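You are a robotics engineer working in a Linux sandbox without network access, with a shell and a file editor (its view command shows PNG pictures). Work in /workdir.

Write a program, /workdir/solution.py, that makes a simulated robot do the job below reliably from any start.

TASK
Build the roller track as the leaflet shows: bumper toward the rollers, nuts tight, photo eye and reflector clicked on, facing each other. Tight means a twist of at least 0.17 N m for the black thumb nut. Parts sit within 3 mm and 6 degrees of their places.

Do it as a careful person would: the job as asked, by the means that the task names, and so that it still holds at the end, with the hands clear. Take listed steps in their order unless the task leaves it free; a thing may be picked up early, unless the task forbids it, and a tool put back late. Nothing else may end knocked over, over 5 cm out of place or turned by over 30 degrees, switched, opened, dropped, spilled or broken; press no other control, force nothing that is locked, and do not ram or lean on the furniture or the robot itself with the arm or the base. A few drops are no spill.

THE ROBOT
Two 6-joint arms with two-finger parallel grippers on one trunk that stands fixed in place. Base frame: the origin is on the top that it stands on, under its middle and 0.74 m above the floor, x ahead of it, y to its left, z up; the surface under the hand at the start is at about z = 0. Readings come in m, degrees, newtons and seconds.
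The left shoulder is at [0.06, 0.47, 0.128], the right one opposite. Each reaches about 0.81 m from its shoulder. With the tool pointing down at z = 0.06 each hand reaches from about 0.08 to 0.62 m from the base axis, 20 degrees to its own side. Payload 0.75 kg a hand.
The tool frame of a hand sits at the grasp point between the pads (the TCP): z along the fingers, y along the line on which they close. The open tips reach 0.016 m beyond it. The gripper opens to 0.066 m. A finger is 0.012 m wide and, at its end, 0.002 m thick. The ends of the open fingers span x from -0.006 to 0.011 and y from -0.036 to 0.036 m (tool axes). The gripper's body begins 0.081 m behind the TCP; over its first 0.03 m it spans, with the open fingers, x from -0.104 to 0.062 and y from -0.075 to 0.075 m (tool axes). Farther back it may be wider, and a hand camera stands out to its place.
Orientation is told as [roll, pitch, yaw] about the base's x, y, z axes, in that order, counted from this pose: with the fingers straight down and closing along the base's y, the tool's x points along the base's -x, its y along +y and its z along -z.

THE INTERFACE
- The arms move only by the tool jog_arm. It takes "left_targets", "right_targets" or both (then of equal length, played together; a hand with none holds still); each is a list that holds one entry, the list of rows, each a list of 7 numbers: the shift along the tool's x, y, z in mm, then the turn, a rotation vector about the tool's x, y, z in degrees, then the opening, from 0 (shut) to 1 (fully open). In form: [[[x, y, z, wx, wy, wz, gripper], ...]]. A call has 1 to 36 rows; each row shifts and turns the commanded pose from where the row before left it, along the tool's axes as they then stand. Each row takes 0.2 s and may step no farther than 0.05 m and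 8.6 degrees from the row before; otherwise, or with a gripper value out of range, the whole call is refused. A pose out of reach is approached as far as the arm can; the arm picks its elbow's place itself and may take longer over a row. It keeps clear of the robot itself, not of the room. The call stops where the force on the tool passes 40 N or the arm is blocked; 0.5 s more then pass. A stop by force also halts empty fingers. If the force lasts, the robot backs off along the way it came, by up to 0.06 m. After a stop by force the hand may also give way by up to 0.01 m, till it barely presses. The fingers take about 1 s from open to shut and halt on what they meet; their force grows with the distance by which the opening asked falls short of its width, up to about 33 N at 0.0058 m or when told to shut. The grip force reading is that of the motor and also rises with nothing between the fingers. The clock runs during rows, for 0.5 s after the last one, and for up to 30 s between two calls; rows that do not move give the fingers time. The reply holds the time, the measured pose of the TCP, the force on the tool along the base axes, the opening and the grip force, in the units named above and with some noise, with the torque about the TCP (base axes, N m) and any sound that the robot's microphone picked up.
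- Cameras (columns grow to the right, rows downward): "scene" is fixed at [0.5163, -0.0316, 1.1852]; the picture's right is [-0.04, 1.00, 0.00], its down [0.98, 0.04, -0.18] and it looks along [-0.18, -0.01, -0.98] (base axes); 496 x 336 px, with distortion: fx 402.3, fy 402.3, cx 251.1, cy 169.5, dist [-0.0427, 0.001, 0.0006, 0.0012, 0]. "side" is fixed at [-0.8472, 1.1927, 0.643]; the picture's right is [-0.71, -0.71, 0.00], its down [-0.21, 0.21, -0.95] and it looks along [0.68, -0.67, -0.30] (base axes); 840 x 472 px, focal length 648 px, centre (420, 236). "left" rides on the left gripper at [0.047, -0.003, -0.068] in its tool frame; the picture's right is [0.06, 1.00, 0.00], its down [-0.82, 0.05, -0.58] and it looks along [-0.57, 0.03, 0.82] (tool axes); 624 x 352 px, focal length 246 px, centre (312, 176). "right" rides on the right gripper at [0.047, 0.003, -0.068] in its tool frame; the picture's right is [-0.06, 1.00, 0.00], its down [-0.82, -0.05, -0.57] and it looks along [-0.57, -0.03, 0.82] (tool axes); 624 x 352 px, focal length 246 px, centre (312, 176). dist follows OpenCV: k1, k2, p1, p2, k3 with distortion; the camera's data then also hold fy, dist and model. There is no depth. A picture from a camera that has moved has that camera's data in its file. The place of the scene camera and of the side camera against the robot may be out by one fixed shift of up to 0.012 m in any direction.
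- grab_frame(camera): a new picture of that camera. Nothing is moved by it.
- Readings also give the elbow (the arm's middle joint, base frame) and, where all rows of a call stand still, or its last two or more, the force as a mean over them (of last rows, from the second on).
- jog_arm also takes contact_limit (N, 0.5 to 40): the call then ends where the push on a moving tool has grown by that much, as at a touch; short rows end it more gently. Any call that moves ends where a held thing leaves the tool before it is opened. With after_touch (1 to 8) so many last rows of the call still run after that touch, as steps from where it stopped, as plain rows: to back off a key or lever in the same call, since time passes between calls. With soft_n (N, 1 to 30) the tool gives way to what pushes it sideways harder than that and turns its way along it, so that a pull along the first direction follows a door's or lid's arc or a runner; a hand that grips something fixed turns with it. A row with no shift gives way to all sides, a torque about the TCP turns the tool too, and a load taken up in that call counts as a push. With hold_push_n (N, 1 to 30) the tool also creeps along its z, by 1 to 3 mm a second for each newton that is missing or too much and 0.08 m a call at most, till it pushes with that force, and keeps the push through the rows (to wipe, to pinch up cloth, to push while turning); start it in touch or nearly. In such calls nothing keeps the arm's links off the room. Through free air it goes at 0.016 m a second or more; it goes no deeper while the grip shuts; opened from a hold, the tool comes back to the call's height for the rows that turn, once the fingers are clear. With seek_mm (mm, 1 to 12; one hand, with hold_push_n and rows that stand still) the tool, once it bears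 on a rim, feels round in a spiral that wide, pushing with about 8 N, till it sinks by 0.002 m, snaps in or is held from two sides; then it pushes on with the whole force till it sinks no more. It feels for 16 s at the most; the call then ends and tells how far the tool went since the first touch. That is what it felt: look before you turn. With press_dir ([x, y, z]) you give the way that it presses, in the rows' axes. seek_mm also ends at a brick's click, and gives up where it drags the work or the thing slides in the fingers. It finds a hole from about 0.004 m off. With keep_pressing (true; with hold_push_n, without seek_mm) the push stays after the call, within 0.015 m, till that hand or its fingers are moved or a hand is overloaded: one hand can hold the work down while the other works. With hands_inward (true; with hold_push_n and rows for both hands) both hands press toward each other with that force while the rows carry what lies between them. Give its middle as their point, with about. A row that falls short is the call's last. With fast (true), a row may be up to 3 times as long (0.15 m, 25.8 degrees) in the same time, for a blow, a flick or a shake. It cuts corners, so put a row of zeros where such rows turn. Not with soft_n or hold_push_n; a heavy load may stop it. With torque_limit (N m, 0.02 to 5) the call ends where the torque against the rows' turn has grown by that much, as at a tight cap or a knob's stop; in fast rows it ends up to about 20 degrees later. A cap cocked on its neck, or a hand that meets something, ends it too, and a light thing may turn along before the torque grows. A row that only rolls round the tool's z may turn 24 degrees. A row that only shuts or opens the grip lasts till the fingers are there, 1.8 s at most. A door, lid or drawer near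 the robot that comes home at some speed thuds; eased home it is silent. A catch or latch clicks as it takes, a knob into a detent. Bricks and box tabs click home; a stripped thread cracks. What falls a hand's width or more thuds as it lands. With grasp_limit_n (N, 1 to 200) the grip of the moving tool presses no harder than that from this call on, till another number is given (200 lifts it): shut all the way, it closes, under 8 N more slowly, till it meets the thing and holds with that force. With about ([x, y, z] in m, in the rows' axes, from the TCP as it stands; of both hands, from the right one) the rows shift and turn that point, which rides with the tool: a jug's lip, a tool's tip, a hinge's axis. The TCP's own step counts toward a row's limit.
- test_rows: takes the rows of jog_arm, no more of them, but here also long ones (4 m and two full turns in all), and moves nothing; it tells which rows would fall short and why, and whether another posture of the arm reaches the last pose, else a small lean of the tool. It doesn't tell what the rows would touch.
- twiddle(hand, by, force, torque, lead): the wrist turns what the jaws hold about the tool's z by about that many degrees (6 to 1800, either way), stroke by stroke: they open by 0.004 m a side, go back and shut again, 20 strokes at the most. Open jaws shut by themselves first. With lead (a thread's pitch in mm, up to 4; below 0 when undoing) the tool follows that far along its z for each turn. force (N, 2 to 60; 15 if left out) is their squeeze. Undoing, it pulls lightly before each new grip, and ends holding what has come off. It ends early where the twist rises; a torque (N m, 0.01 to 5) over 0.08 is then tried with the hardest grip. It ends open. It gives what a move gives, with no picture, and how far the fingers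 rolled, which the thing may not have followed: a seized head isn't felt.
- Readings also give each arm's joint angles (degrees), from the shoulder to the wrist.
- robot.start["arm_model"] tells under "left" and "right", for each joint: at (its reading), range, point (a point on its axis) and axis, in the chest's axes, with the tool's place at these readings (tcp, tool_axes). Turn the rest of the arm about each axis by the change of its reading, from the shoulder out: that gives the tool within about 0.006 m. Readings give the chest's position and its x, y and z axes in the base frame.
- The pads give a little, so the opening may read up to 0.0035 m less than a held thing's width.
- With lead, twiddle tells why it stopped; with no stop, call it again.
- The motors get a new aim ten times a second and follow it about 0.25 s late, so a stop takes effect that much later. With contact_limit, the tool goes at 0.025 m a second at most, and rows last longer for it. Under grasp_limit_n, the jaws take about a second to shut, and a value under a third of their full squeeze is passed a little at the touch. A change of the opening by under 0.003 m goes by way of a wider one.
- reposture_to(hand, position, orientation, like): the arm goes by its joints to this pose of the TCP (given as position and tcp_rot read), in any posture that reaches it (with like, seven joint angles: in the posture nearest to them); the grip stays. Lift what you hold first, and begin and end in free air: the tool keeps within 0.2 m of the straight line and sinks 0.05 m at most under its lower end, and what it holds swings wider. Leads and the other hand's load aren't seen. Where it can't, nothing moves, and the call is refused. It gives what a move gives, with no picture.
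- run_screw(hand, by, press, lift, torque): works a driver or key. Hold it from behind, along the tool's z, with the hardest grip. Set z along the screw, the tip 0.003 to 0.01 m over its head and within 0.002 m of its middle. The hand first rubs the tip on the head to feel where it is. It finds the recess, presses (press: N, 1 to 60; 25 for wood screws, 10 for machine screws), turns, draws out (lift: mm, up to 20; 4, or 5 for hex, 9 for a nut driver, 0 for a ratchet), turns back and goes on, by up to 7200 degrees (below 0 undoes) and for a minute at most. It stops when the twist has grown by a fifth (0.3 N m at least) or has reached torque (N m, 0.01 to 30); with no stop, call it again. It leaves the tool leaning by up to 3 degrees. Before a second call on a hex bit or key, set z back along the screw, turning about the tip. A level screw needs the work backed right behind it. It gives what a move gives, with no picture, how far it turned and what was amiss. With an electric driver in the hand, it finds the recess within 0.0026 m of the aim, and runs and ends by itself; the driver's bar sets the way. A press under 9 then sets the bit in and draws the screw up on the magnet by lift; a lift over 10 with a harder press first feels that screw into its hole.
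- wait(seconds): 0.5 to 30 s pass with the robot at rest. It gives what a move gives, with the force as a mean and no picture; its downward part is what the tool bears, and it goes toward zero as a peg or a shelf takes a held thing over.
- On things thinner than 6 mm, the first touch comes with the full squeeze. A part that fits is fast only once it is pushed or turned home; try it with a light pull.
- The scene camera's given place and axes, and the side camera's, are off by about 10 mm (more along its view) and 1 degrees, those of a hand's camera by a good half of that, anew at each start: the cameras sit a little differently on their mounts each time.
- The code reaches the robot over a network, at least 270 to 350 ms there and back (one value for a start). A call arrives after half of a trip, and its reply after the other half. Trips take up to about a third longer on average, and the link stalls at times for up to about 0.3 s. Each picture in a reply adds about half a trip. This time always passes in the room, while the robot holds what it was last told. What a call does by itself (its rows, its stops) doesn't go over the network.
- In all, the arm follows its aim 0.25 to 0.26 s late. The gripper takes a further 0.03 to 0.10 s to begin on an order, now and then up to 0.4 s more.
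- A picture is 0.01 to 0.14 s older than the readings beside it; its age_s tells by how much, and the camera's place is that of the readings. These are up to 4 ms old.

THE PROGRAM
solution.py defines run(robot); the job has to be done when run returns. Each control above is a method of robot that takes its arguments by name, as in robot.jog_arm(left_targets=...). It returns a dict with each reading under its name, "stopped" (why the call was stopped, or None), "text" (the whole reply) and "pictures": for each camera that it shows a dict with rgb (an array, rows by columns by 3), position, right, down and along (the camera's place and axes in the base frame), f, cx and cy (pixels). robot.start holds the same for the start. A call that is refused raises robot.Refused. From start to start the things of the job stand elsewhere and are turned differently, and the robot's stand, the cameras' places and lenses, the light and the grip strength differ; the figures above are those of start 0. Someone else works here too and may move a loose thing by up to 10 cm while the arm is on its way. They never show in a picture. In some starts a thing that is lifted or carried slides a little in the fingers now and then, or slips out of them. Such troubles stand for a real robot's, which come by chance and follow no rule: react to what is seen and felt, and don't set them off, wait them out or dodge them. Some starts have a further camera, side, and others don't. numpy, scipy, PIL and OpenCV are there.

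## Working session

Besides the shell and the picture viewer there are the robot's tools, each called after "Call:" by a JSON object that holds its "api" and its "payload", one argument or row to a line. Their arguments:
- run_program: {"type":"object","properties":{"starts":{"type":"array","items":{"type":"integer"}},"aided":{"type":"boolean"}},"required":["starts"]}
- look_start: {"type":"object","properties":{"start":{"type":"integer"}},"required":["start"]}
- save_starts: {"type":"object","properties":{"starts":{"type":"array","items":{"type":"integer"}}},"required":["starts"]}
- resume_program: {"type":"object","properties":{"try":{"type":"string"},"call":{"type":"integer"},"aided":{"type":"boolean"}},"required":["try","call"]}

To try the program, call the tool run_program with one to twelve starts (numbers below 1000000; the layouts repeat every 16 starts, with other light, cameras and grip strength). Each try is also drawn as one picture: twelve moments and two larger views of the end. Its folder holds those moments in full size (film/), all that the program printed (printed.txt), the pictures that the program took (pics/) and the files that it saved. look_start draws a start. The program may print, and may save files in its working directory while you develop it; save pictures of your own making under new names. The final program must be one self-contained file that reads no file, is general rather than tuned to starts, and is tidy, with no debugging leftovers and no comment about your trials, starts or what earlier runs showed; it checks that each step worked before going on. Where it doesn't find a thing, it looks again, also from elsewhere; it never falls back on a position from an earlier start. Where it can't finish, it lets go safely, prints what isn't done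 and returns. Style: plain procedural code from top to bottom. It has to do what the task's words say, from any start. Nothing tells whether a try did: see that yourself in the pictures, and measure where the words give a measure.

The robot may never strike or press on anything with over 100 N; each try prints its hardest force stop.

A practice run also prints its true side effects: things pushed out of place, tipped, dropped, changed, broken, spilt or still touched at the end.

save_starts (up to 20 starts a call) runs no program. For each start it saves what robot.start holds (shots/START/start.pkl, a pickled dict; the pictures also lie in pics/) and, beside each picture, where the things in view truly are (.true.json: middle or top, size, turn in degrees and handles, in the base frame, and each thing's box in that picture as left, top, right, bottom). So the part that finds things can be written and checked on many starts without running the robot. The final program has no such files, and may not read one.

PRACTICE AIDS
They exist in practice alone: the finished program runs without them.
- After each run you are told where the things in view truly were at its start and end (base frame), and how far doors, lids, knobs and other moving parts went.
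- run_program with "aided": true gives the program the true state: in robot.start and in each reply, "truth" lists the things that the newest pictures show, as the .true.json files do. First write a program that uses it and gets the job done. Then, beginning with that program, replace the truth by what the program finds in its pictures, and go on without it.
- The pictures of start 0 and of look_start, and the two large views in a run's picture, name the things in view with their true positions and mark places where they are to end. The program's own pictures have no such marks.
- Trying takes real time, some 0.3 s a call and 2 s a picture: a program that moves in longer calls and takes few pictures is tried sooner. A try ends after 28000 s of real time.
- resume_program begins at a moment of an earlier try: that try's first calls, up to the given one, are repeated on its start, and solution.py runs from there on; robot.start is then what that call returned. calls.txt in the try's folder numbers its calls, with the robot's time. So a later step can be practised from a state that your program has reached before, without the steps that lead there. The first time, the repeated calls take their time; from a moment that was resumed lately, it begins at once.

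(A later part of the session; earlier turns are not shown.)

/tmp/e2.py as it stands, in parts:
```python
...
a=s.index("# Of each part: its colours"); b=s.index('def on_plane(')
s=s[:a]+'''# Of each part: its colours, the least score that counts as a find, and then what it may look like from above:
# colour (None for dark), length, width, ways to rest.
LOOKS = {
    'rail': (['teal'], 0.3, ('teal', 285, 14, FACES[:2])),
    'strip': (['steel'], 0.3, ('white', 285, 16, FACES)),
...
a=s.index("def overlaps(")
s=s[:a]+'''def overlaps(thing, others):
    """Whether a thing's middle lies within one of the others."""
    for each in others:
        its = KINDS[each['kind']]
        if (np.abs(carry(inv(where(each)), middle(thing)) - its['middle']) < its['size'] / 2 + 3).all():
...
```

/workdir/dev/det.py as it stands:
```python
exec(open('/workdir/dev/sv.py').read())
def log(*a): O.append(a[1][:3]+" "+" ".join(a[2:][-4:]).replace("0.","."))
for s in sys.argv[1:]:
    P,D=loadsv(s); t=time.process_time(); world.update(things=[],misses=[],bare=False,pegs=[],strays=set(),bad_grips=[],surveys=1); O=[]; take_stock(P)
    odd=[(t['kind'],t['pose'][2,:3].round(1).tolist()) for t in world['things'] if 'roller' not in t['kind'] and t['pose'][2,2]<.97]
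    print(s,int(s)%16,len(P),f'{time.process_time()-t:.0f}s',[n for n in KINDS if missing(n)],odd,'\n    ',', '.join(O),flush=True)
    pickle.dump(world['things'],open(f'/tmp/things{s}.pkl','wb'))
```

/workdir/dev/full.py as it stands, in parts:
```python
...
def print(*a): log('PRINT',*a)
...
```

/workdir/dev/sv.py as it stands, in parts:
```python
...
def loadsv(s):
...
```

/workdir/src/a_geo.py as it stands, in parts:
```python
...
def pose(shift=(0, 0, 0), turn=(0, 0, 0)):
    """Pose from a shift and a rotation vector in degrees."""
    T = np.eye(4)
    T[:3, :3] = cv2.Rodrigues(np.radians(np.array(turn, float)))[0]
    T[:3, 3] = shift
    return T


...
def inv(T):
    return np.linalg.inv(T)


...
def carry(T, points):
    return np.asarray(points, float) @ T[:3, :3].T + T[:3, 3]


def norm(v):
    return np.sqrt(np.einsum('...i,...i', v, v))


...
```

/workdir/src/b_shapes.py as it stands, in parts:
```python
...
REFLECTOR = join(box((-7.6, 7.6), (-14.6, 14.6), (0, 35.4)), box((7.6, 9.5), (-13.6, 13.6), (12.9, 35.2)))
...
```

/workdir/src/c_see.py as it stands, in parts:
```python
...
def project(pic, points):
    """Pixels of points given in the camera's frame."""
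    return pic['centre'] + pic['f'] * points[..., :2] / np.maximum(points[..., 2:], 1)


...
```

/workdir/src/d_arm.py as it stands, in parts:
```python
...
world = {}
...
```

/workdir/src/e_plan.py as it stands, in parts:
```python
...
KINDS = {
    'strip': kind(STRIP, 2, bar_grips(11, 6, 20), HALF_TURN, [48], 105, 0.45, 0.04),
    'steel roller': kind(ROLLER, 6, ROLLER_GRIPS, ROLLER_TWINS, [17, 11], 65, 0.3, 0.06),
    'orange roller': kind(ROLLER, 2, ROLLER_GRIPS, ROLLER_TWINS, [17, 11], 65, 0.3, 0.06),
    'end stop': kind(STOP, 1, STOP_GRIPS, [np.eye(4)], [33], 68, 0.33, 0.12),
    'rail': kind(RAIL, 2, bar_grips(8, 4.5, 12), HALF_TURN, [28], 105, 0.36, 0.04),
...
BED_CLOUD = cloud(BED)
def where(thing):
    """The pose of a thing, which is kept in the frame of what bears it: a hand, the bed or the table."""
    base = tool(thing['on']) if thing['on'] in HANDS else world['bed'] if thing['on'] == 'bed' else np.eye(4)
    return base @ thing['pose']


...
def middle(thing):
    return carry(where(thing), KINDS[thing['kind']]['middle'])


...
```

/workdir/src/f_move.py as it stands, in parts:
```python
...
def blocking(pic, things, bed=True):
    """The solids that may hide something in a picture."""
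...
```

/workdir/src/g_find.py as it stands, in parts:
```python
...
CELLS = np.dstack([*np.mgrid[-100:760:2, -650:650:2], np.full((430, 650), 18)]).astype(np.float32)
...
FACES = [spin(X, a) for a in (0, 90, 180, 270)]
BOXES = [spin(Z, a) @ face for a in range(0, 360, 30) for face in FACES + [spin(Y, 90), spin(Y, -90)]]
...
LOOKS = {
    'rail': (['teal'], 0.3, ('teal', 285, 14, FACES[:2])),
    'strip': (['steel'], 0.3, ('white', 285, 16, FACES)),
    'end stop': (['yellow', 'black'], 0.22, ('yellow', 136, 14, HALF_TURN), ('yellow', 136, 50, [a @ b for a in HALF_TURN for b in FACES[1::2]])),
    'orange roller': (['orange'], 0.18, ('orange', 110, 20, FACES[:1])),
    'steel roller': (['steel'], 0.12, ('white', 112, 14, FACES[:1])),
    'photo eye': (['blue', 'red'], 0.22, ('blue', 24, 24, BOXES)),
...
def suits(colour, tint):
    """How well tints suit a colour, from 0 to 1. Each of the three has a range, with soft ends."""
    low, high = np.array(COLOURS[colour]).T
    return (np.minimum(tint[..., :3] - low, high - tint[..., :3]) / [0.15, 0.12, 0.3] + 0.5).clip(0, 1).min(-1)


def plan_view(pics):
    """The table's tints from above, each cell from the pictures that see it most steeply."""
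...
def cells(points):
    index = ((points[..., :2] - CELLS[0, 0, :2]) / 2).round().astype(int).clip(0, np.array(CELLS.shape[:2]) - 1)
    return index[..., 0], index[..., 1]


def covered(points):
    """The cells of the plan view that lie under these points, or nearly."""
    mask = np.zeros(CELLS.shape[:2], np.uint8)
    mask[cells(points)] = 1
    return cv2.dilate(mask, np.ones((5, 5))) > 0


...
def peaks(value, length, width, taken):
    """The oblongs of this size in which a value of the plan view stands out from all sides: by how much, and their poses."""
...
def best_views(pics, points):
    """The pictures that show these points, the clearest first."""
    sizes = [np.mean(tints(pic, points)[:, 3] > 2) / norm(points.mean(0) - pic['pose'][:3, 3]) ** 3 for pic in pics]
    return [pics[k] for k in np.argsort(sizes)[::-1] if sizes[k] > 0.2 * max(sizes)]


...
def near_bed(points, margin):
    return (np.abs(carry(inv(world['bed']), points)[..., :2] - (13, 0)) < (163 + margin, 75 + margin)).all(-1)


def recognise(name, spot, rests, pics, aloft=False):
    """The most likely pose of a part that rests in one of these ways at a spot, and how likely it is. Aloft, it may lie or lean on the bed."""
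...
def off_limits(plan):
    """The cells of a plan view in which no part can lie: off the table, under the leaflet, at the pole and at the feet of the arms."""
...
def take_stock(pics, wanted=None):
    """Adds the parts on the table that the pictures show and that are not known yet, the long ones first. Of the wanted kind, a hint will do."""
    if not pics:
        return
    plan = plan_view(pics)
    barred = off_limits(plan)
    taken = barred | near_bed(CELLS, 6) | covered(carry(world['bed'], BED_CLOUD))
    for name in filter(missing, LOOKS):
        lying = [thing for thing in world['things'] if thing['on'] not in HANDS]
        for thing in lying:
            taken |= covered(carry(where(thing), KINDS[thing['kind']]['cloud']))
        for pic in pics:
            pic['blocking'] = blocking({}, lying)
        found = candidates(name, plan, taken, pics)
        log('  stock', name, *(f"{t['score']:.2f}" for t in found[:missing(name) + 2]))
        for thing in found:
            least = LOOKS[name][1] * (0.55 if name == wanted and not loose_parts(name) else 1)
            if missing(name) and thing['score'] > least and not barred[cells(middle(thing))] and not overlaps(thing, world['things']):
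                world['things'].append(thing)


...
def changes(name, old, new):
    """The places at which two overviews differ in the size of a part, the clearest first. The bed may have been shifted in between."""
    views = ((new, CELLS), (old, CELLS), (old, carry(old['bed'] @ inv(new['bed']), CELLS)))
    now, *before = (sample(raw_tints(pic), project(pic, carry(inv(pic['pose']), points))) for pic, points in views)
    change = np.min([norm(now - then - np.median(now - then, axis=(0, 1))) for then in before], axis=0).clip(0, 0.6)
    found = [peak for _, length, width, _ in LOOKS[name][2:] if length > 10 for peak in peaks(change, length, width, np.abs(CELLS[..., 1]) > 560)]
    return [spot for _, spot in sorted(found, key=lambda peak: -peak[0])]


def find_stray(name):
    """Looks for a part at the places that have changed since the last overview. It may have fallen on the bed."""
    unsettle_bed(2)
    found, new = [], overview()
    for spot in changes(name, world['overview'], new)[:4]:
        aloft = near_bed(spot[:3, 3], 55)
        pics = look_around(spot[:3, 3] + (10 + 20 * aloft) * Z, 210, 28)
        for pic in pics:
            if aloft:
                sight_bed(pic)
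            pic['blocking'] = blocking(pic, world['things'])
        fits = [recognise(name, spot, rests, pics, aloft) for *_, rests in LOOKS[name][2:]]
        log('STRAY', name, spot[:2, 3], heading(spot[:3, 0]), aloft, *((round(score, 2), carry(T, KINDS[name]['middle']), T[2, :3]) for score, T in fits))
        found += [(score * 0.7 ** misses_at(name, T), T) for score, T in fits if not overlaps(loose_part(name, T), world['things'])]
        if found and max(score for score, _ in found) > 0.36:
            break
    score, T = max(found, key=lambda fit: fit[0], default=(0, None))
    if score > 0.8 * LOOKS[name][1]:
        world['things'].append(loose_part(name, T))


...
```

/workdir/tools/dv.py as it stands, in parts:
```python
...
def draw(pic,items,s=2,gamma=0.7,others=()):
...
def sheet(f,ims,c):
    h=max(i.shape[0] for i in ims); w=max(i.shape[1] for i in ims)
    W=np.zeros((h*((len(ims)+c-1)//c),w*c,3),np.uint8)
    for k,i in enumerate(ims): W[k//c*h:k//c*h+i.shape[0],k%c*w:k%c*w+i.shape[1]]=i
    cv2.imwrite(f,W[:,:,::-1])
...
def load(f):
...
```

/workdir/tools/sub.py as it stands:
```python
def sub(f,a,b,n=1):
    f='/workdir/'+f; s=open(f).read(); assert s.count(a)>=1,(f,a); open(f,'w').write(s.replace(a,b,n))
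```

```bash
cd /workdir && cat dev/pv.py; python - <<'EOF'
import json,glob
for s in (8,6):
    f=glob.glob(f'shots/{s}/**/*scene*.true.json',recursive=True)[0]
    d=json.load(open(f)); th=d['things'] if isinstance(d,dict) else d
    for t in th: print(s,t['name'],t.get('centre'),t.get('yaw'),t.get('tilt'))
EOF
python - <<'EOF'
exec(open('/workdir/dev/sv.py').read())
for s in (56,54):
    for t in pickle.load(open(f'/tmp/things{s}.pkl','rb')): print(s,t['kind'],carry(t['pose'],KINDS[t['kind']]['middle']),round(t['score'],2))
EOF
```

```text
exec(open('/workdir/dev/sv.py').read())
def pvdraw(P,things,z=1.5):
    M=plan_view(P); im=(np.exp(np.dstack([M[...,0]+M[...,2],M[...,2],M[...,1]+M[...,2]]))*125).clip(0,255).astype(np.uint8); im=cv2.resize(im,None,fx=z,fy=z,interpolation=cv2.INTER_CUBIC)
    px=lambda p:tuple(int(v) for v in (((p[:2]-CELLS[0,0,:2])/2+.5)*z-.5)[::-1])
    for t in things:
        C=KINDS[t['kind']]['cloud']; h=cv2.convexHull(np.array([px(p) for p in carry(where(t),C)])); cv2.polylines(im,[h],True,(255,0,255),1)
        cv2.putText(im,f"{t['kind'][:3]}{t.get('score',0)*100:.0f} {angle(where(t)[:3,2],Z):.0f}",px(middle(t)+[-12,10,0]),0,.4,(255,255,0),1)
    return im[20:-20,40:-40]
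if __name__=='__main__' and sys.argv[0].endswith('pv.py'):
    ims=[]
    for s in sys.argv[1:]:
        P,D=loadsv(s); ims.append(label(pvdraw(P,pickle.load(open(f'/tmp/things{s}.pkl','rb'))).copy(),s))
    sheet('v/a.png',ims,2)
8 roller track bed [0.297, -0.017, 0.033] -88.0 0
8 white bearing strip [0.349, 0.307, 0.018] 1.0 0
8 teal guide rail [0.314, 0.478, 0.006] -168.0 0
8 white bearing strip [0.35, 0.262, 0.018] 1.0 0
8 teal guide rail [0.302, 0.371, 0.014] -8.0 0
8 steel roller [0.295, -0.511, 0.01] -5.0 0
8 steel roller [0.064, -0.26, 0.01] 152.0 0
8 steel roller [0.333, -0.294, 0.018] 0.0 4
8 steel roller [0.371, -0.294, 0.018] 0.0 4
8 steel roller [0.406, -0.522, 0.01] 113.0 0
8 steel roller [0.638, -0.391, 0.01] -87.0 0
8 orange brake roller [0.138, -0.215, 0.01] -180.0 0
8 orange brake roller [0.447, -0.294, 0.018] 0.0 4
8 yellow end stop [0.417, 0.214, 0.034] -89.0 0
8 black thumb nut [0.256, -0.349, 0.015] -53.0 0
8 black thumb nut [0.481, -0.132, 0.007] -21.0 0
6 roller track bed [0.338, 0.04, 0.033] 5.0 0
6 white bearing strip [0.352, 0.313, 0.018] 0.0 0
6 teal guide rail [0.352, 0.403, 0.014] 0.0 0
6 white bearing strip [0.402, 0.271, 0.018] 1.0 0
6 teal guide rail [0.352, 0.358, 0.014] 0.0 0
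6 steel roller [0.066, -0.235, 0.01] -11.0 0
6 steel roller [0.26, -0.278, 0.018] 1.0 4
6 steel roller [0.25, -0.497, 0.01] -92.0 0
6 steel roller [0.147, -0.243, 0.01] 18.0 0
6 steel roller [0.412, -0.276, 0.018] 1.0 4
6 steel roller [0.488, -0.276, 0.018] 1.0 4
6 orange brake roller [0.298, -0.278, 0.018] 1.0 4
6 orange brake roller [0.45, -0.276, 0.018] 1.0 4
6 yellow end stop [0.418, 0.218, 0.034] -90.0 0
6 black thumb nut [0.372, -0.475, 0.007] 65.0 0
6 black thumb nut [0.494, -0.371, 0.015] 79.0 0
56 rail [301.02 371.64  14.11] 0.79
56 rail [312.36 478.9    6.6 ] 0.74
56 strip [347.79 308.06  18.2 ] 0.55
56 strip [349.18 263.1   18.31] 0.52
56 end stop [417.44 214.83  34.18] 0.54
56 orange roller [ 138.68 -215.65    9.22] 0.48
56 orange roller [ 445.63 -294.32   15.85] 0.44
56 steel roller [  63.74 -260.47    9.4 ] 0.39
56 steel roller [ 407.78 -525.8     6.58] 0.34
56 steel roller [ 293.61 -512.85    8.62] 0.34
56 steel roller [ 331.26 -293.6    12.82] 0.32
56 steel roller [ 363.44 -295.38   15.3 ] 0.31
56 photo eye [135.83 -94.45  17.91] 0.46
56 nut [ 491.85 -284.57   13.49] 0.7
56 nut [ 479.86 -132.26    5.19] 0.63
56 nut [ 627.72 -305.74    5.95] 0.63
56 nut [ 256.11 -350.87   13.85] 0.54
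56 reflector [184.64 206.98  22.03] 0.36
54 rail [350.59 354.51  14.83] 0.81
54 rail [350.85 399.95  14.03] 0.78
54 strip [400.19 267.76  18.63] 0.58
54 strip [350.44 309.58  19.  ] 0.55
54 end stop [416.65 214.63  35.45] 0.58
54 orange roller [ 447.97 -278.11   18.16] 0.43
54 orange roller [ 295.93 -279.64   18.88] 0.42
54 steel roller [ 410.08 -279.26   18.12] 0.37
54 steel roller [  63.17 -236.78   10.58] 0.35
54 steel roller [ 257.56 -279.8    18.5 ] 0.34
54 steel roller [ 485.92 -277.7    18.26] 0.32
54 steel roller [ 144.28 -245.92    9.61] 0.29
54 steel roller [ 247.22 -502.05   10.13] 0.25
54 photo eye [327.41 486.69  18.06] 0.52
54 nut [ 564.59 -385.24    7.54] 0.62
54 nut [ 351.97 -340.89   14.66] 0.62
54 nut [ 490.69 -372.68   14.26] 0.58
54 nut [ 369.16 -476.44    7.87] 0.54
54 reflector [356.32 129.89   5.39] 0.27
```

```bash
cd /workdir && python dev/pv.py 56 54 && python - <<'EOF'
import json,glob
for s in (6,):
  for f in glob.glob(f'shots/{s}/**/*.true.json',recursive=True):
    d=json.load(open(f)); th=d['things'] if isinstance(d,dict) else d
    for t in th:
        if 'refl' in t['name'] or 'eye' in t['name']: print(f,t['name'],t.get('centre'),t.get('yaw'),t.get('tilt'))
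EOF
grep -h "stock\|reflector" runs/022_start86/log.txt | head -20; grep -h "stock" runs/021_start5[46]/log.txt | head -20
```

```text
[61 136s]   stock rail 0.80 0.79 0.08 0.06
[61 136s]   stock strip 0.55 0.52 0.09 0.09
[61 136s]   stock end stop 0.55 0.08 0.07
[61 136s]   stock orange roller 0.51 0.50 0.05 0.05
[61 136s]   stock steel roller 0.44 0.42 0.42 0.41 0.39 0.37 0.06 0.05
[61 136s]   stock photo eye 0.47 0.46
[61 136s]   stock nut 0.69 0.68 0.68 0.68 0.67 0.64
[61 136s]   stock reflector 0.25 0.18 0.16
[166 382s]   stock steel roller 0.57 0.38 0.35
[249 565s]   stock steel roller 0.49 0.36 0.33
[330 834s]   stock steel roller 0.43 0.38 0.15
[338 897s]   stock steel roller 0.28 0.20 0.19
[364 1168s]   stock steel roller 0.48 0.21 0.15
[371 1222s]   stock steel roller 0.22 0.20 0.09
[379 1280s]   stock steel roller 0.31 0.27 0.22
[387 1338s]   stock steel roller 0.40 0.13 0.13
[395 1398s]   stock steel roller 0.42 0.33 0.14
[403 1456s]   stock steel roller 0.40 0.17 0.15
[877 2403s]   stock photo eye 0.40
[899 2453s] ===== fit the reflector cpu 1608
[61 132s]   stock rail 0.81 0.78 0.07 0.06
[61 132s]   stock strip 0.58 0.55 0.08 0.07
[61 132s]   stock end stop 0.58 0.10 0.08
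[61 132s]   stock orange roller 0.40 0.39 0.05 0.04
[61 132s]   stock steel roller 0.32 0.32 0.29 0.27 0.27 0.25 0.07 0.05
[61 132s]   stock photo eye 0.52
[61 132s]   stock nut 0.63 0.62 0.61 0.60 0.60 0.56
[61 132s]   stock reflector 0.29 0.26 0.19
[454 924s]   stock nut 0.36 0.35 0.32
[454 924s]   stock reflector 0.29 0.27 0.26
[61 136s]   stock rail 0.79 0.74 0.22 0.10
[61 136s]   stock strip 0.55 0.52 0.16 0.06
[61 136s]   stock end stop 0.55 0.10 0.09
[61 136s]   stock orange roller 0.44 0.39 0.05 0.05
[61 136s]   stock steel roller 0.35 0.35 0.30 0.28 0.27 0.11 0.07 0.07
[61 136s]   stock photo eye 0.45
[61 136s]   stock nut 0.72 0.72 0.66 0.66 0.64 0.63
[61 136s]   stock reflector 0.39 0.18 0.16
```

View /workdir/v/a.png

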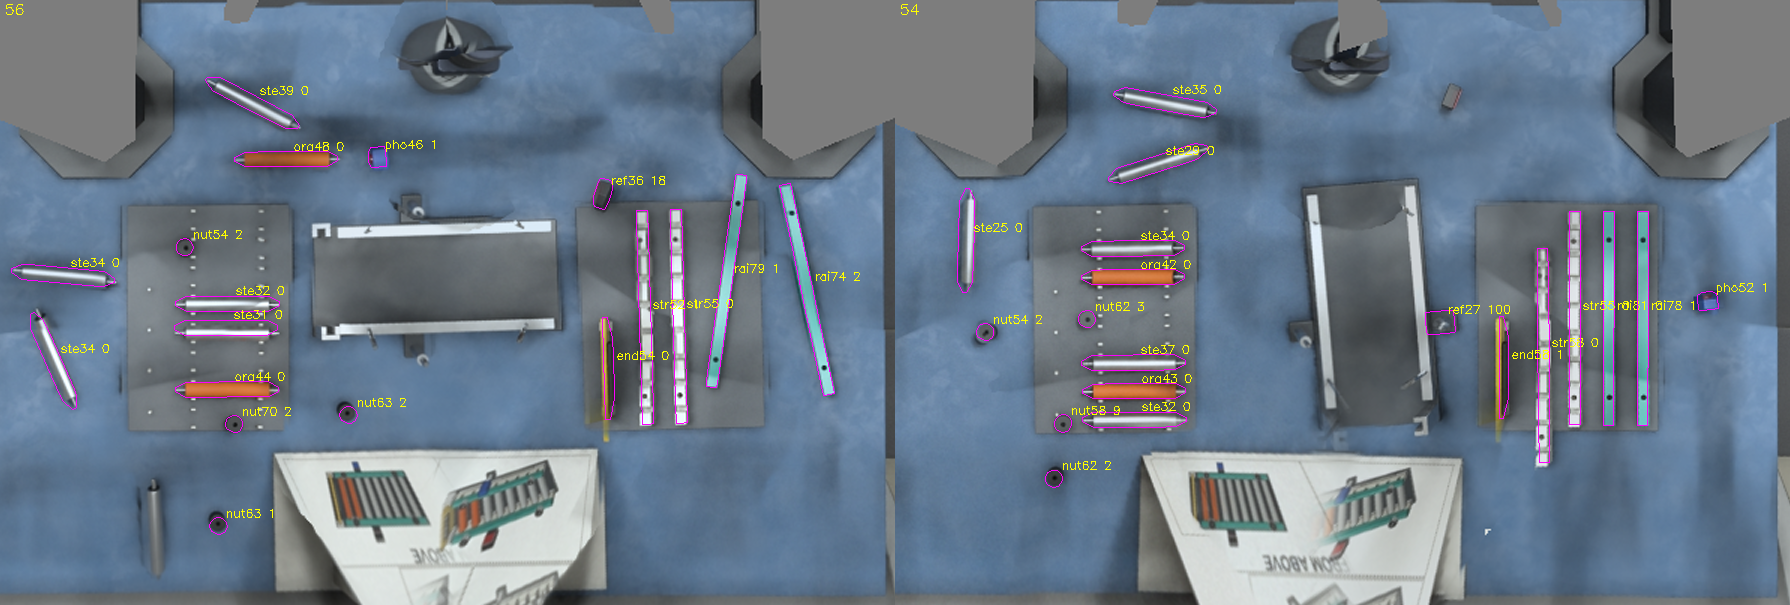

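```bash
cd /workdir && cat > /tmp/e.py <<'EOF'
exec(open('tools/sub.py').read())
sub('src/g_find.py',"('white', 112, 14, FACES[:1])),","('white', 112, 14, FACES[:1]), ('steel', 112, 20, FACES[:1])),")
sub('src/g_find.py',"""    barred = off_limits(plan)
    taken = barred | near_bed(CELLS, 6) | covered(carry(world['bed'], BED_CLOUD))
""","""    barred = off_limits(plan) | near_bed(CELLS, 4) | covered(carry(world['bed'], BED_CLOUD))
    taken = barred.copy()
""")
sub('src/g_find.py',"""    return [spot for _, spot in sorted(found, key=lambda peak: -peak[0])]
""","""    found = [spot for _, spot in sorted(found, key=lambda peak: -peak[0])]
    return [spot for k, spot in enumerate(found) if all(norm((spot - T)[:3, 3]) > 12 for T in found[:k])]
""")
sub('src/g_find.py',"""        fits = [recognise(name, spot, rests, pics, aloft) for *_, rests in LOOKS[name][2:]]
""","""        fits = [recognise(name, spot, rests, pics, aloft) for *_, rests in LOOKS[name][2 if name == 'end stop' else -1:]]
""")
EOF
python /tmp/e.py; (python dev/det.py 32 49 66 51 36 37 54 39 80 81 82 83 84 > /tmp/d1.txt 2>&1 &) ; python dev/det.py 56 41 58 59 28 29 62 31 85 86 92 93 95 > /tmp/d2.txt 2>&1; sleep 20; cat /tmp/d1.txt /tmp/d2.txt | cut -c1-200 | sed 's/rai.*ste /ste /'
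```

```text
32 0 20 21s [] [] 
     ste .30 .30 .27 .27, pho .35, nut .63 .63 .54 .54, ref .38 .26 .22
49 1 19 24s [] [] 
     ste .30 .30 .29 .29, pho .54, nut .59 .53 .51 .51, ref .59 .24 .19
66 2 20 24s [] [('photo eye', [-1.0, 0.0, -0.1])] 
     ste .37 .35 .35 .33, pho .39, nut .59 .58 .58 .53, ref .43 .43 .21
51 3 20 25s [] [('nut', [0.1, 0.6, 0.8])] 
     ste .36 .33 .26 .25, pho .48, nut .65 .65 .62 .62, ref .43 .31 .22
36 4 20 24s [] [] 
     ste .43 .40 .39 .37, pho .48, nut .68 .68 .63 .63, ref .43 .43 .28
37 5 20 23s [] [('nut', [0.0, 1.0, 0.0])] 
     ste .37 .37 .37 .36, pho .54, nut .56 .49 .48 .42, ref .50 .23 .20
54 6 20 23s [] [('reflector', [-1.0, 0.2, 0.0])] 
     ste .32 .29 .29 .25, pho .52, nut .62 .58 .58 .54, ref .27 .24 .24
39 7 20 23s [] [] 
     ste .42 .42 .41 .38, pho .53, nut .66 .65 .65 .63, ref .39 .26 .24
80 0 20 21s [] [] 
     ste .30 .29 .29 .28, pho .37, nut .56 .56 .53 .31, ref .47 .24 .23
81 1 20 23s [] [] 
     ste .34 .34 .33 .33, pho .50, nut .57 .54 .54 .54, ref .56 .32 .22
82 2 20 23s [] [] 
     ste .34 .32 .30 .30, pho .28, nut .56 .55 .55 .55, ref .41 .39 .24
83 3 20 21s [] [('nut', [0.1, 0.6, 0.8])] 
     ste .39 .38 .28 .28, pho .46, nut .69 .69 .68 .68, ref .43 .24 .21
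84 4 20 21s [] [] 
     ste .31 .31 .31 .30, pho .34, nut .52 .52 .48 .41, ref .41 .39 .25
56 8 20 21s [] [('reflector', [-0.1, 0.3, 1.0])] 
     ste .34 .34 .33 .32, pho .46, nut .63 .63 .63 .63, ref .36 .17 .16
41 9 20 23s [] [] 
     ste .31 .31 .28 .25, pho .38, nut .60 .60 .60 .59, ref .41 .40 .19
58 10 20 22s [] [] 
     ste .37 .37 .36 .21, pho .40, nut .71 .67 .67 .67, ref .49 .37 .27
59 11 20 25s [] [] 
     ste .26 .25 .21 .21, pho .39, nut .48 .47 .44 .44, ref .40 .37 .25
28 12 20 26s [] [] 
     ste .25 .25 .23 .22, pho .37 .36, nut .57 .56 .51 .51, ref .40 .20 .17
29 13 20 26s [] [('reflector', [1.0, -0.0, -0.0])] 
     ste .34 .34 .32 .31, pho .49 .47, nut .63 .63 .63 .63, ref .47 .22 .21
62 14 20 23s [] [] 
     ste .33 .29 .29 .28, pho .60 .58, nut .57 .56 .53 .52, ref .51 .51 .17
31 15 20 23s [] [('strip', [0.0, -1.0, -0.0])] 
     ste .28 .27 .25 .22, pho .51 .50, nut .51 .46 .46 .45, ref .61 .25 .23
85 5 20 22s [] [('nut', [0.0, 1.0, -0.0]), ('nut', [-0.0, 1.0, -0.1])] 
     ste .35 .35 .34 .33, pho .48, nut .42 .37 .30 .30, ref .47 .44 .25
86 6 20 23s [] [('reflector', [-1.0, -0.1, 0.0])] 
     ste .41 .41 .39 .38, pho .47 .46, nut .68 .68 .67 .64, ref .26 .22 .20
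92 12 20 24s [] [] 
     ste .38 .33 .32 .31, pho .49 .46, nut .61 .61 .61 .58, ref .45 .21 .21
93 13 20 23s [] [('reflector', [1.0, -0.0, -0.0])] 
     ste .35 .34 .32 .30, pho .43, nut .64 .64 .60 .59, ref .48 .20 .20
95 15 20 22s [] [('strip', [0.0, -1.0, -0.0])] 
     ste .38 .36 .33 .32, pho .57 .53, nut .58 .55 .55 .55, ref .60 .21 .20
```

```bash
cd /workdir && cat dev/crop.py; sed -n '/fit the reflector/,$p' runs/022_start86/log.txt | cut -c1-200 | head -30; cat > /tmp/t.py <<'EOF'
exec(open('/workdir/dev/sv.py').read()); exec(open('/workdir/dev/crop.py').read().split('\n',1)[1]) if False else None
ims=[]
for s in (54,86):
    P,D=loadsv(s); th=[t for t in pickle.load(open(f'/tmp/things{s}.pkl','rb')) if t['kind']=='reflector'][0]; print(middle(th))
    for p in best_views(P,carry(th['pose'],KINDS['reflector']['cloud'][::11]))[:4]:
        u,v=project(p,carry(inv(p['pose']),middle(th)))
        for items in ([],[(REFLECTOR,th['pose'])]):
            im=draw(p,items,4); im=np.pad(im,((160,160),(160,160),(0,0))); ims.append(im[int(v*4):int(v*4)+320,int(u*4):int(u*4)+320].copy())
sheet('/workdir/v/a.png',ims,6)
EOF
python /tmp/t.py
```

```text
exec(open('/workdir/tools/dv.py').read())
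def crops(run,nos,point,size=300,mm=90,items=lambda p:[],gamma=.6):
    ims=[]
    for no in nos:
        p=loadp(run,no) if np.isscalar(no) else no; s=carry(inv(p['pose']),point); u,v=project(p,s); z=size/(mm*p['f']/s[2])
        im=draw(p,items(p),z,gamma); im=cv2.copyMakeBorder(im,size,size,size,size,0); x,y=int(np.clip(u*z+size/2,0,im.shape[1]-size)),int(np.clip(v*z+size/2,0,im.shape[0]-size))
        ims.append(label(im[y:y+size,x:x+size].copy(),p['no']))
    return ims
[899 2453s] ===== fit the reflector cpu 1608
[905 2464s] INSPECT 0.20757692642141803 [ 1.64  2.51 -2.88  1.13  2.94 -4.19] [ 0.99  0.01 -0.1 ]
[905 2464s] PRINT fit the reflector: the reflector is not where it was
[914 2487s]   stock reflector 0.52 0.28 0.28
[921 2515s] INSPECT 0.21241689815152162 [-22.04  10.4   29.75  70.9  -69.07  66.36] [-0.08  1.    0.  ]
[921 2515s] PRINT fit the reflector: the reflector is not where it was
[930 2541s]   stock reflector 0.32 0.28 0.28
[936 2564s] INSPECT 0.2904967095146196 [ 17.31 -10.42   0.02   0.65   1.17   4.92] [-1.    0.01  0.02]
[936 2564s] PLAN reflector left 7.90658457469968 False False [281.69 -10.67  40.87] lean 38.97967284749456 x -11.249453668411354
[939 2580s] hold 2.126364695746627 33.2 pegs 0 
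[940 2583s]   hold_at 0 [ 0.3 -0.5  0.1]
[941 2584s] at grip [-0.52 -0.13  1.09  0.13  0.13  0.13]
[942 2586s] closed 0.0 29.2
[944 2590s] PRINT fit the reflector: the fingers missed the reflector
[953 2615s] INSPECT 0.24154135305677774 [ -4.15 -22.38   9.26 -90.42   1.24   0.52] [-1.   -0.01 -0.01]
[953 2615s] PLAN reflector left 13.4370729411895 False False [287.45 -16.5   46.36] lean 40.47759637180383 x -11.249453668411354
[957 2634s] hold 5.286485764422772 33.2 pegs 0 
[961 2640s]   hold_at 3 [-0.4 -0.3  0.2]
[963 2642s] at grip [ 0.35 -1.93 -4.19  0.48 -0.26  0.48]
[964 2644s] closed 0.0 29.2
[966 2647s] PRINT fit the reflector: the reflector is not where it was
[976 2678s]   stock reflector 0.36 0.34 0.34
[984 2714s] INSPECT 0.16560841210396593 [-36.95  15.22  10.85 -10.41  89.01   6.09] [ 0.01  0.08 -1.  ]
[984 2714s] PRINT fit the reflector: the reflector is not where it was
[993 2749s]   stock reflector 0.43 0.25 0.22
[1000 2787s] INSPECT 0.21569729082530115 [  -2.74  -11.88   35.96 -136.25  116.47    1.44] [-0.14  0.99  0.02]
[1000 2787s] PRINT fit the reflector: the reflector is not where it was
[1009 2819s]   stock reflector 0.40 0.35 0.28
[1016 2854s] INSPECT 0.2223400771534872 [-35.47  -0.12  36.34   1.08  93.99   1.93] [ 0.99 -0.01  0.11]
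[1016 2854s] PRINT fit the reflector: the reflector has to be looked at and taken anew
[415.95 376.14   1.82]
[411.23 374.6   10.29]
```

View /workdir/v/a.png

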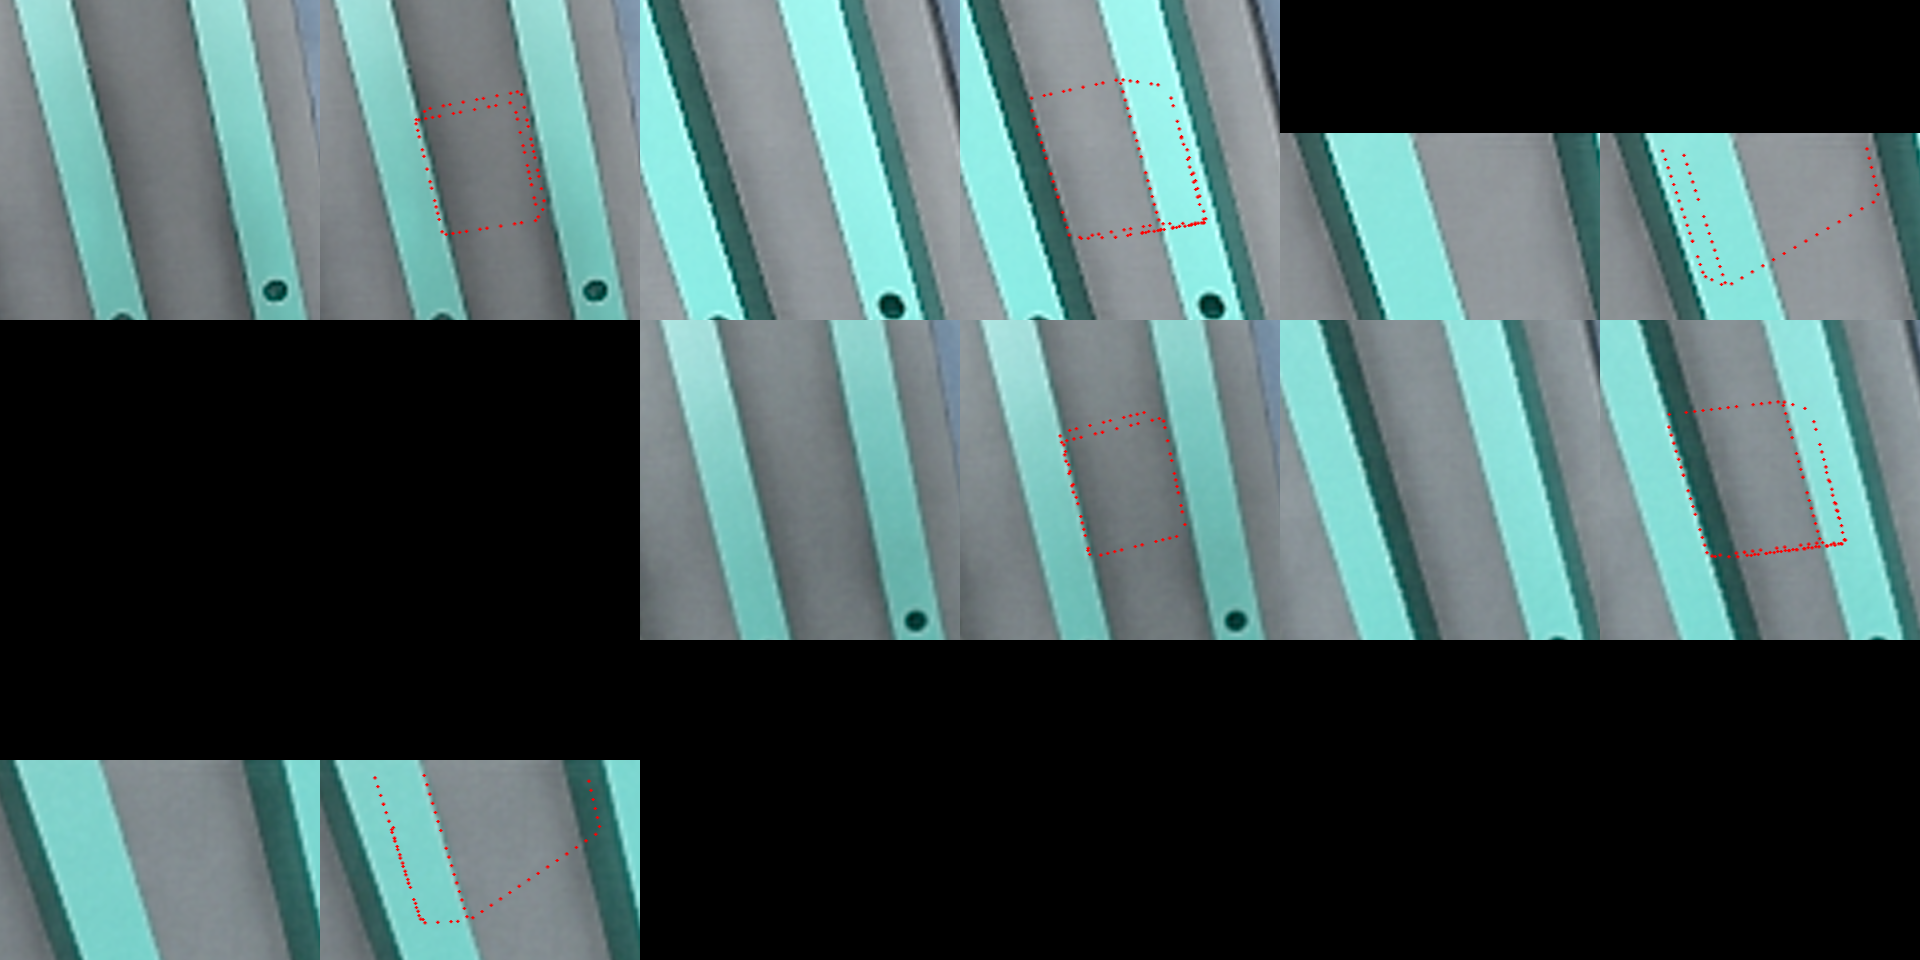

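```bash
cd /workdir && cat > /tmp/t.py <<'EOF'
exec(open('/workdir/dev/sv.py').read())
ims=[]
for s in (54,86):
    P,D=loadsv(s); world.update(things=[t for t in pickle.load(open(f'/tmp/things{s}.pkl','rb')) if t['kind']!='reflector'],misses=[],bare=False)
    plan=plan_view(P); taken=off_limits(plan)| near_bed(CELLS, 4) | covered(carry(world['bed'], BED_CLOUD))
    for t in world['things']: taken|=covered(carry(where(t),KINDS[t['kind']]['cloud']))
    for p in P: p['blocking']=blocking({},world['things'])
    for colour,l,w,r in LOOKS['reflector'][2:]:
        value = suits(colour, plan) if colour else -plan[..., 1:].sum(-1).clip(-1.2, 0.3)
        print(colour,[(round(c,2),T[:2,3].round().tolist()) for c,T in peaks(value.astype(np.float32),l,w,taken)[:14]])
    c=np.array([68,148,18.])
    print(recognise('reflector',pose(c*[1,1,0]),BOXES,P))
    i,j=cells(c); print(plan[i-8:i+9:2,j-8:j+9:2,0],plan[i-8:i+9:2,j-8:j+9:2,2])
    for p in best_views(P,c+np.array([[0,0,0],[5,0,0.]]))[:4]:
        u,v=project(p,carry(inv(p['pose']),c))
        im=draw(p,[],4); im=np.pad(im,((160,160),(160,160),(0,0))); ims.append(im[int(v*4):int(v*4)+320,int(u*4):int(u*4)+320].copy())
sheet('/workdir/v/a.png',ims,4)
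EOF
python /tmp/t.py
```

```text
red []
None [(np.float64(0.29), [466.0, 130.0]), (np.float64(0.23), [376.0, 290.0]), (np.float64(0.21), [398.0, 290.0]), (np.float64(0.2), [336.0, 122.0]), (np.float64(0.19), [416.0, 376.0]), (np.float64(0.17), [440.0, -38.0]), (np.float64(0.17), [408.0, 332.0]), (np.float64(0.16), [472.0, 286.0]), (np.float64(0.16), [378.0, 126.0]), (np.float64(0.15), [272.0, 286.0]), (np.float64(0.15), [352.0, -46.0]), (np.float64(0.15), [240.0, 332.0]), (np.float64(0.15), [548.0, -382.0]), (np.float64(0.14), [270.0, -54.0])]
(np.float64(0.44877551168889096), array([[  0.38,  -0.93,  -0.  ,  55.71],
       [  0.93,   0.38,   0.01, 142.22],
       [ -0.01,  -0.01,   1.  ,  -0.04],
       [  0.  ,   0.  ,   0.  ,   1.  ]]))
[[-0.19 -0.16 -0.05 -0.05  0.02  0.11  0.11 -0.23 -0.24]
 [-0.19 -0.06 -0.05 -0.03  0.04  0.27 -0.1  -0.22 -0.22]
 [-0.17 -0.05 -0.05  0.    0.05  0.26 -0.19 -0.22 -0.22]
 [-0.08 -0.04 -0.04  0.01  0.18  0.04 -0.19 -0.21 -0.22]
 [-0.14 -0.1  -0.03  0.01  0.2  -0.15 -0.18 -0.2  -0.21]
 [-0.17 -0.16 -0.12 -0.12 -0.1  -0.18 -0.18 -0.19 -0.22]
 [-0.19 -0.19 -0.18 -0.18 -0.19 -0.19 -0.18 -0.19 -0.2 ]
 [-0.2  -0.19 -0.17 -0.18 -0.18 -0.18 -0.19 -0.18 -0.18]
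 [-0.19 -0.21 -0.21 -0.2  -0.19 -0.19 -0.18 -0.18 -0.19]] [[-0.13 -0.48 -0.04 -0.06 -0.07 -0.21 -0.16 -0.22 -0.19]
 [-0.14 -0.1  -0.04 -0.08 -0.12 -0.53 -0.33 -0.21 -0.17]
 [-0.28 -0.05 -0.06 -0.09 -0.11 -0.12 -0.24 -0.19 -0.13]
 [-0.36 -0.06 -0.07 -0.09 -0.53 -0.31 -0.2  -0.16 -0.11]
 [-0.57 -0.75 -0.39 -0.08 -0.18 -0.18 -0.12 -0.13 -0.08]
 [-0.41 -0.5  -0.69 -0.71 -0.09 -0.07 -0.06 -0.04 -0.07]
 [-0.31 -0.36 -0.33 -0.15 -0.06 -0.03 -0.01  0.02  0.02]
 [-0.13 -0.17 -0.13 -0.02  0.02  0.03  0.02  0.04  0.05]
 [-0.06 -0.12 -0.06 -0.01  0.03  0.04  0.05  0.05  0.04]]
red []
None [(np.float64(0.28), [472.0, 130.0]), (np.float64(0.28), [388.0, 288.0]), (np.float64(0.22), [366.0, 288.0]), (np.float64(0.22), [338.0, 122.0]), (np.float64(0.2), [410.0, 376.0]), (np.float64(0.18), [266.0, -56.0]), (np.float64(0.18), [400.0, 330.0]), (np.float64(0.17), [472.0, 284.0]), (np.float64(0.17), [352.0, -48.0]), (np.float64(0.17), [418.0, 420.0]), (np.float64(0.16), [438.0, 130.0]), (np.float64(0.15), [378.0, 124.0]), (np.float64(0.15), [434.0, 286.0]), (np.float64(0.15), [250.0, 420.0])]
(np.float64(0.44700474742384383), array([[  0.38,  -0.93,  -0.02,  57.4 ],
       [  0.93,   0.38,   0.01, 143.08],
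       [ -0.  ,  -0.02,   1.  ,  -0.54],
       [  0.  ,   0.  ,   0.  ,   1.  ]]))
[[-0.19 -0.1  -0.06 -0.05 -0.04  0.19  0.04 -0.22 -0.23]
 [-0.17 -0.05 -0.05 -0.05 -0.04  0.31 -0.15 -0.2  -0.2 ]
 [-0.15 -0.05 -0.05 -0.05  0.05  0.17 -0.19 -0.21 -0.21]
 [-0.06 -0.04 -0.04 -0.05  0.24 -0.08 -0.2  -0.2  -0.21]
 [-0.17 -0.07 -0.05 -0.02  0.16 -0.17 -0.19 -0.2  -0.21]
 [-0.16 -0.16 -0.14 -0.04 -0.05 -0.18 -0.18 -0.2  -0.23]
 [-0.2  -0.18 -0.17 -0.18 -0.18 -0.19 -0.18 -0.19 -0.19]
 [-0.2  -0.2  -0.18 -0.19 -0.18 -0.17 -0.19 -0.18 -0.19]
 [-0.22 -0.23 -0.21 -0.18 -0.19 -0.18 -0.19 -0.19 -0.19]] [[-0.17 -0.33 -0.07 -0.06 -0.07 -0.4  -0.21 -0.16 -0.12]
 [-0.27 -0.06 -0.07 -0.08 -0.07 -0.29 -0.24 -0.17 -0.11]
 [-0.42 -0.09 -0.07 -0.09 -0.22 -0.22 -0.23 -0.15 -0.1 ]
 [-0.21 -0.14 -0.12 -0.12 -0.43 -0.28 -0.22 -0.16 -0.1 ]
 [-0.83 -0.49 -0.13 -0.16  0.03 -0.22 -0.15 -0.16 -0.11]
 [-0.37 -0.58 -0.76 -0.78 -0.25 -0.18 -0.13 -0.13 -0.14]
 [-0.36 -0.44 -0.36 -0.22 -0.18 -0.12 -0.12 -0.06 -0.06]
 [-0.26 -0.28 -0.25 -0.15 -0.1  -0.08 -0.08 -0.03 -0.03]
 [-0.2  -0.24 -0.2  -0.15 -0.09 -0.09 -0.1  -0.08 -0.08]]
```

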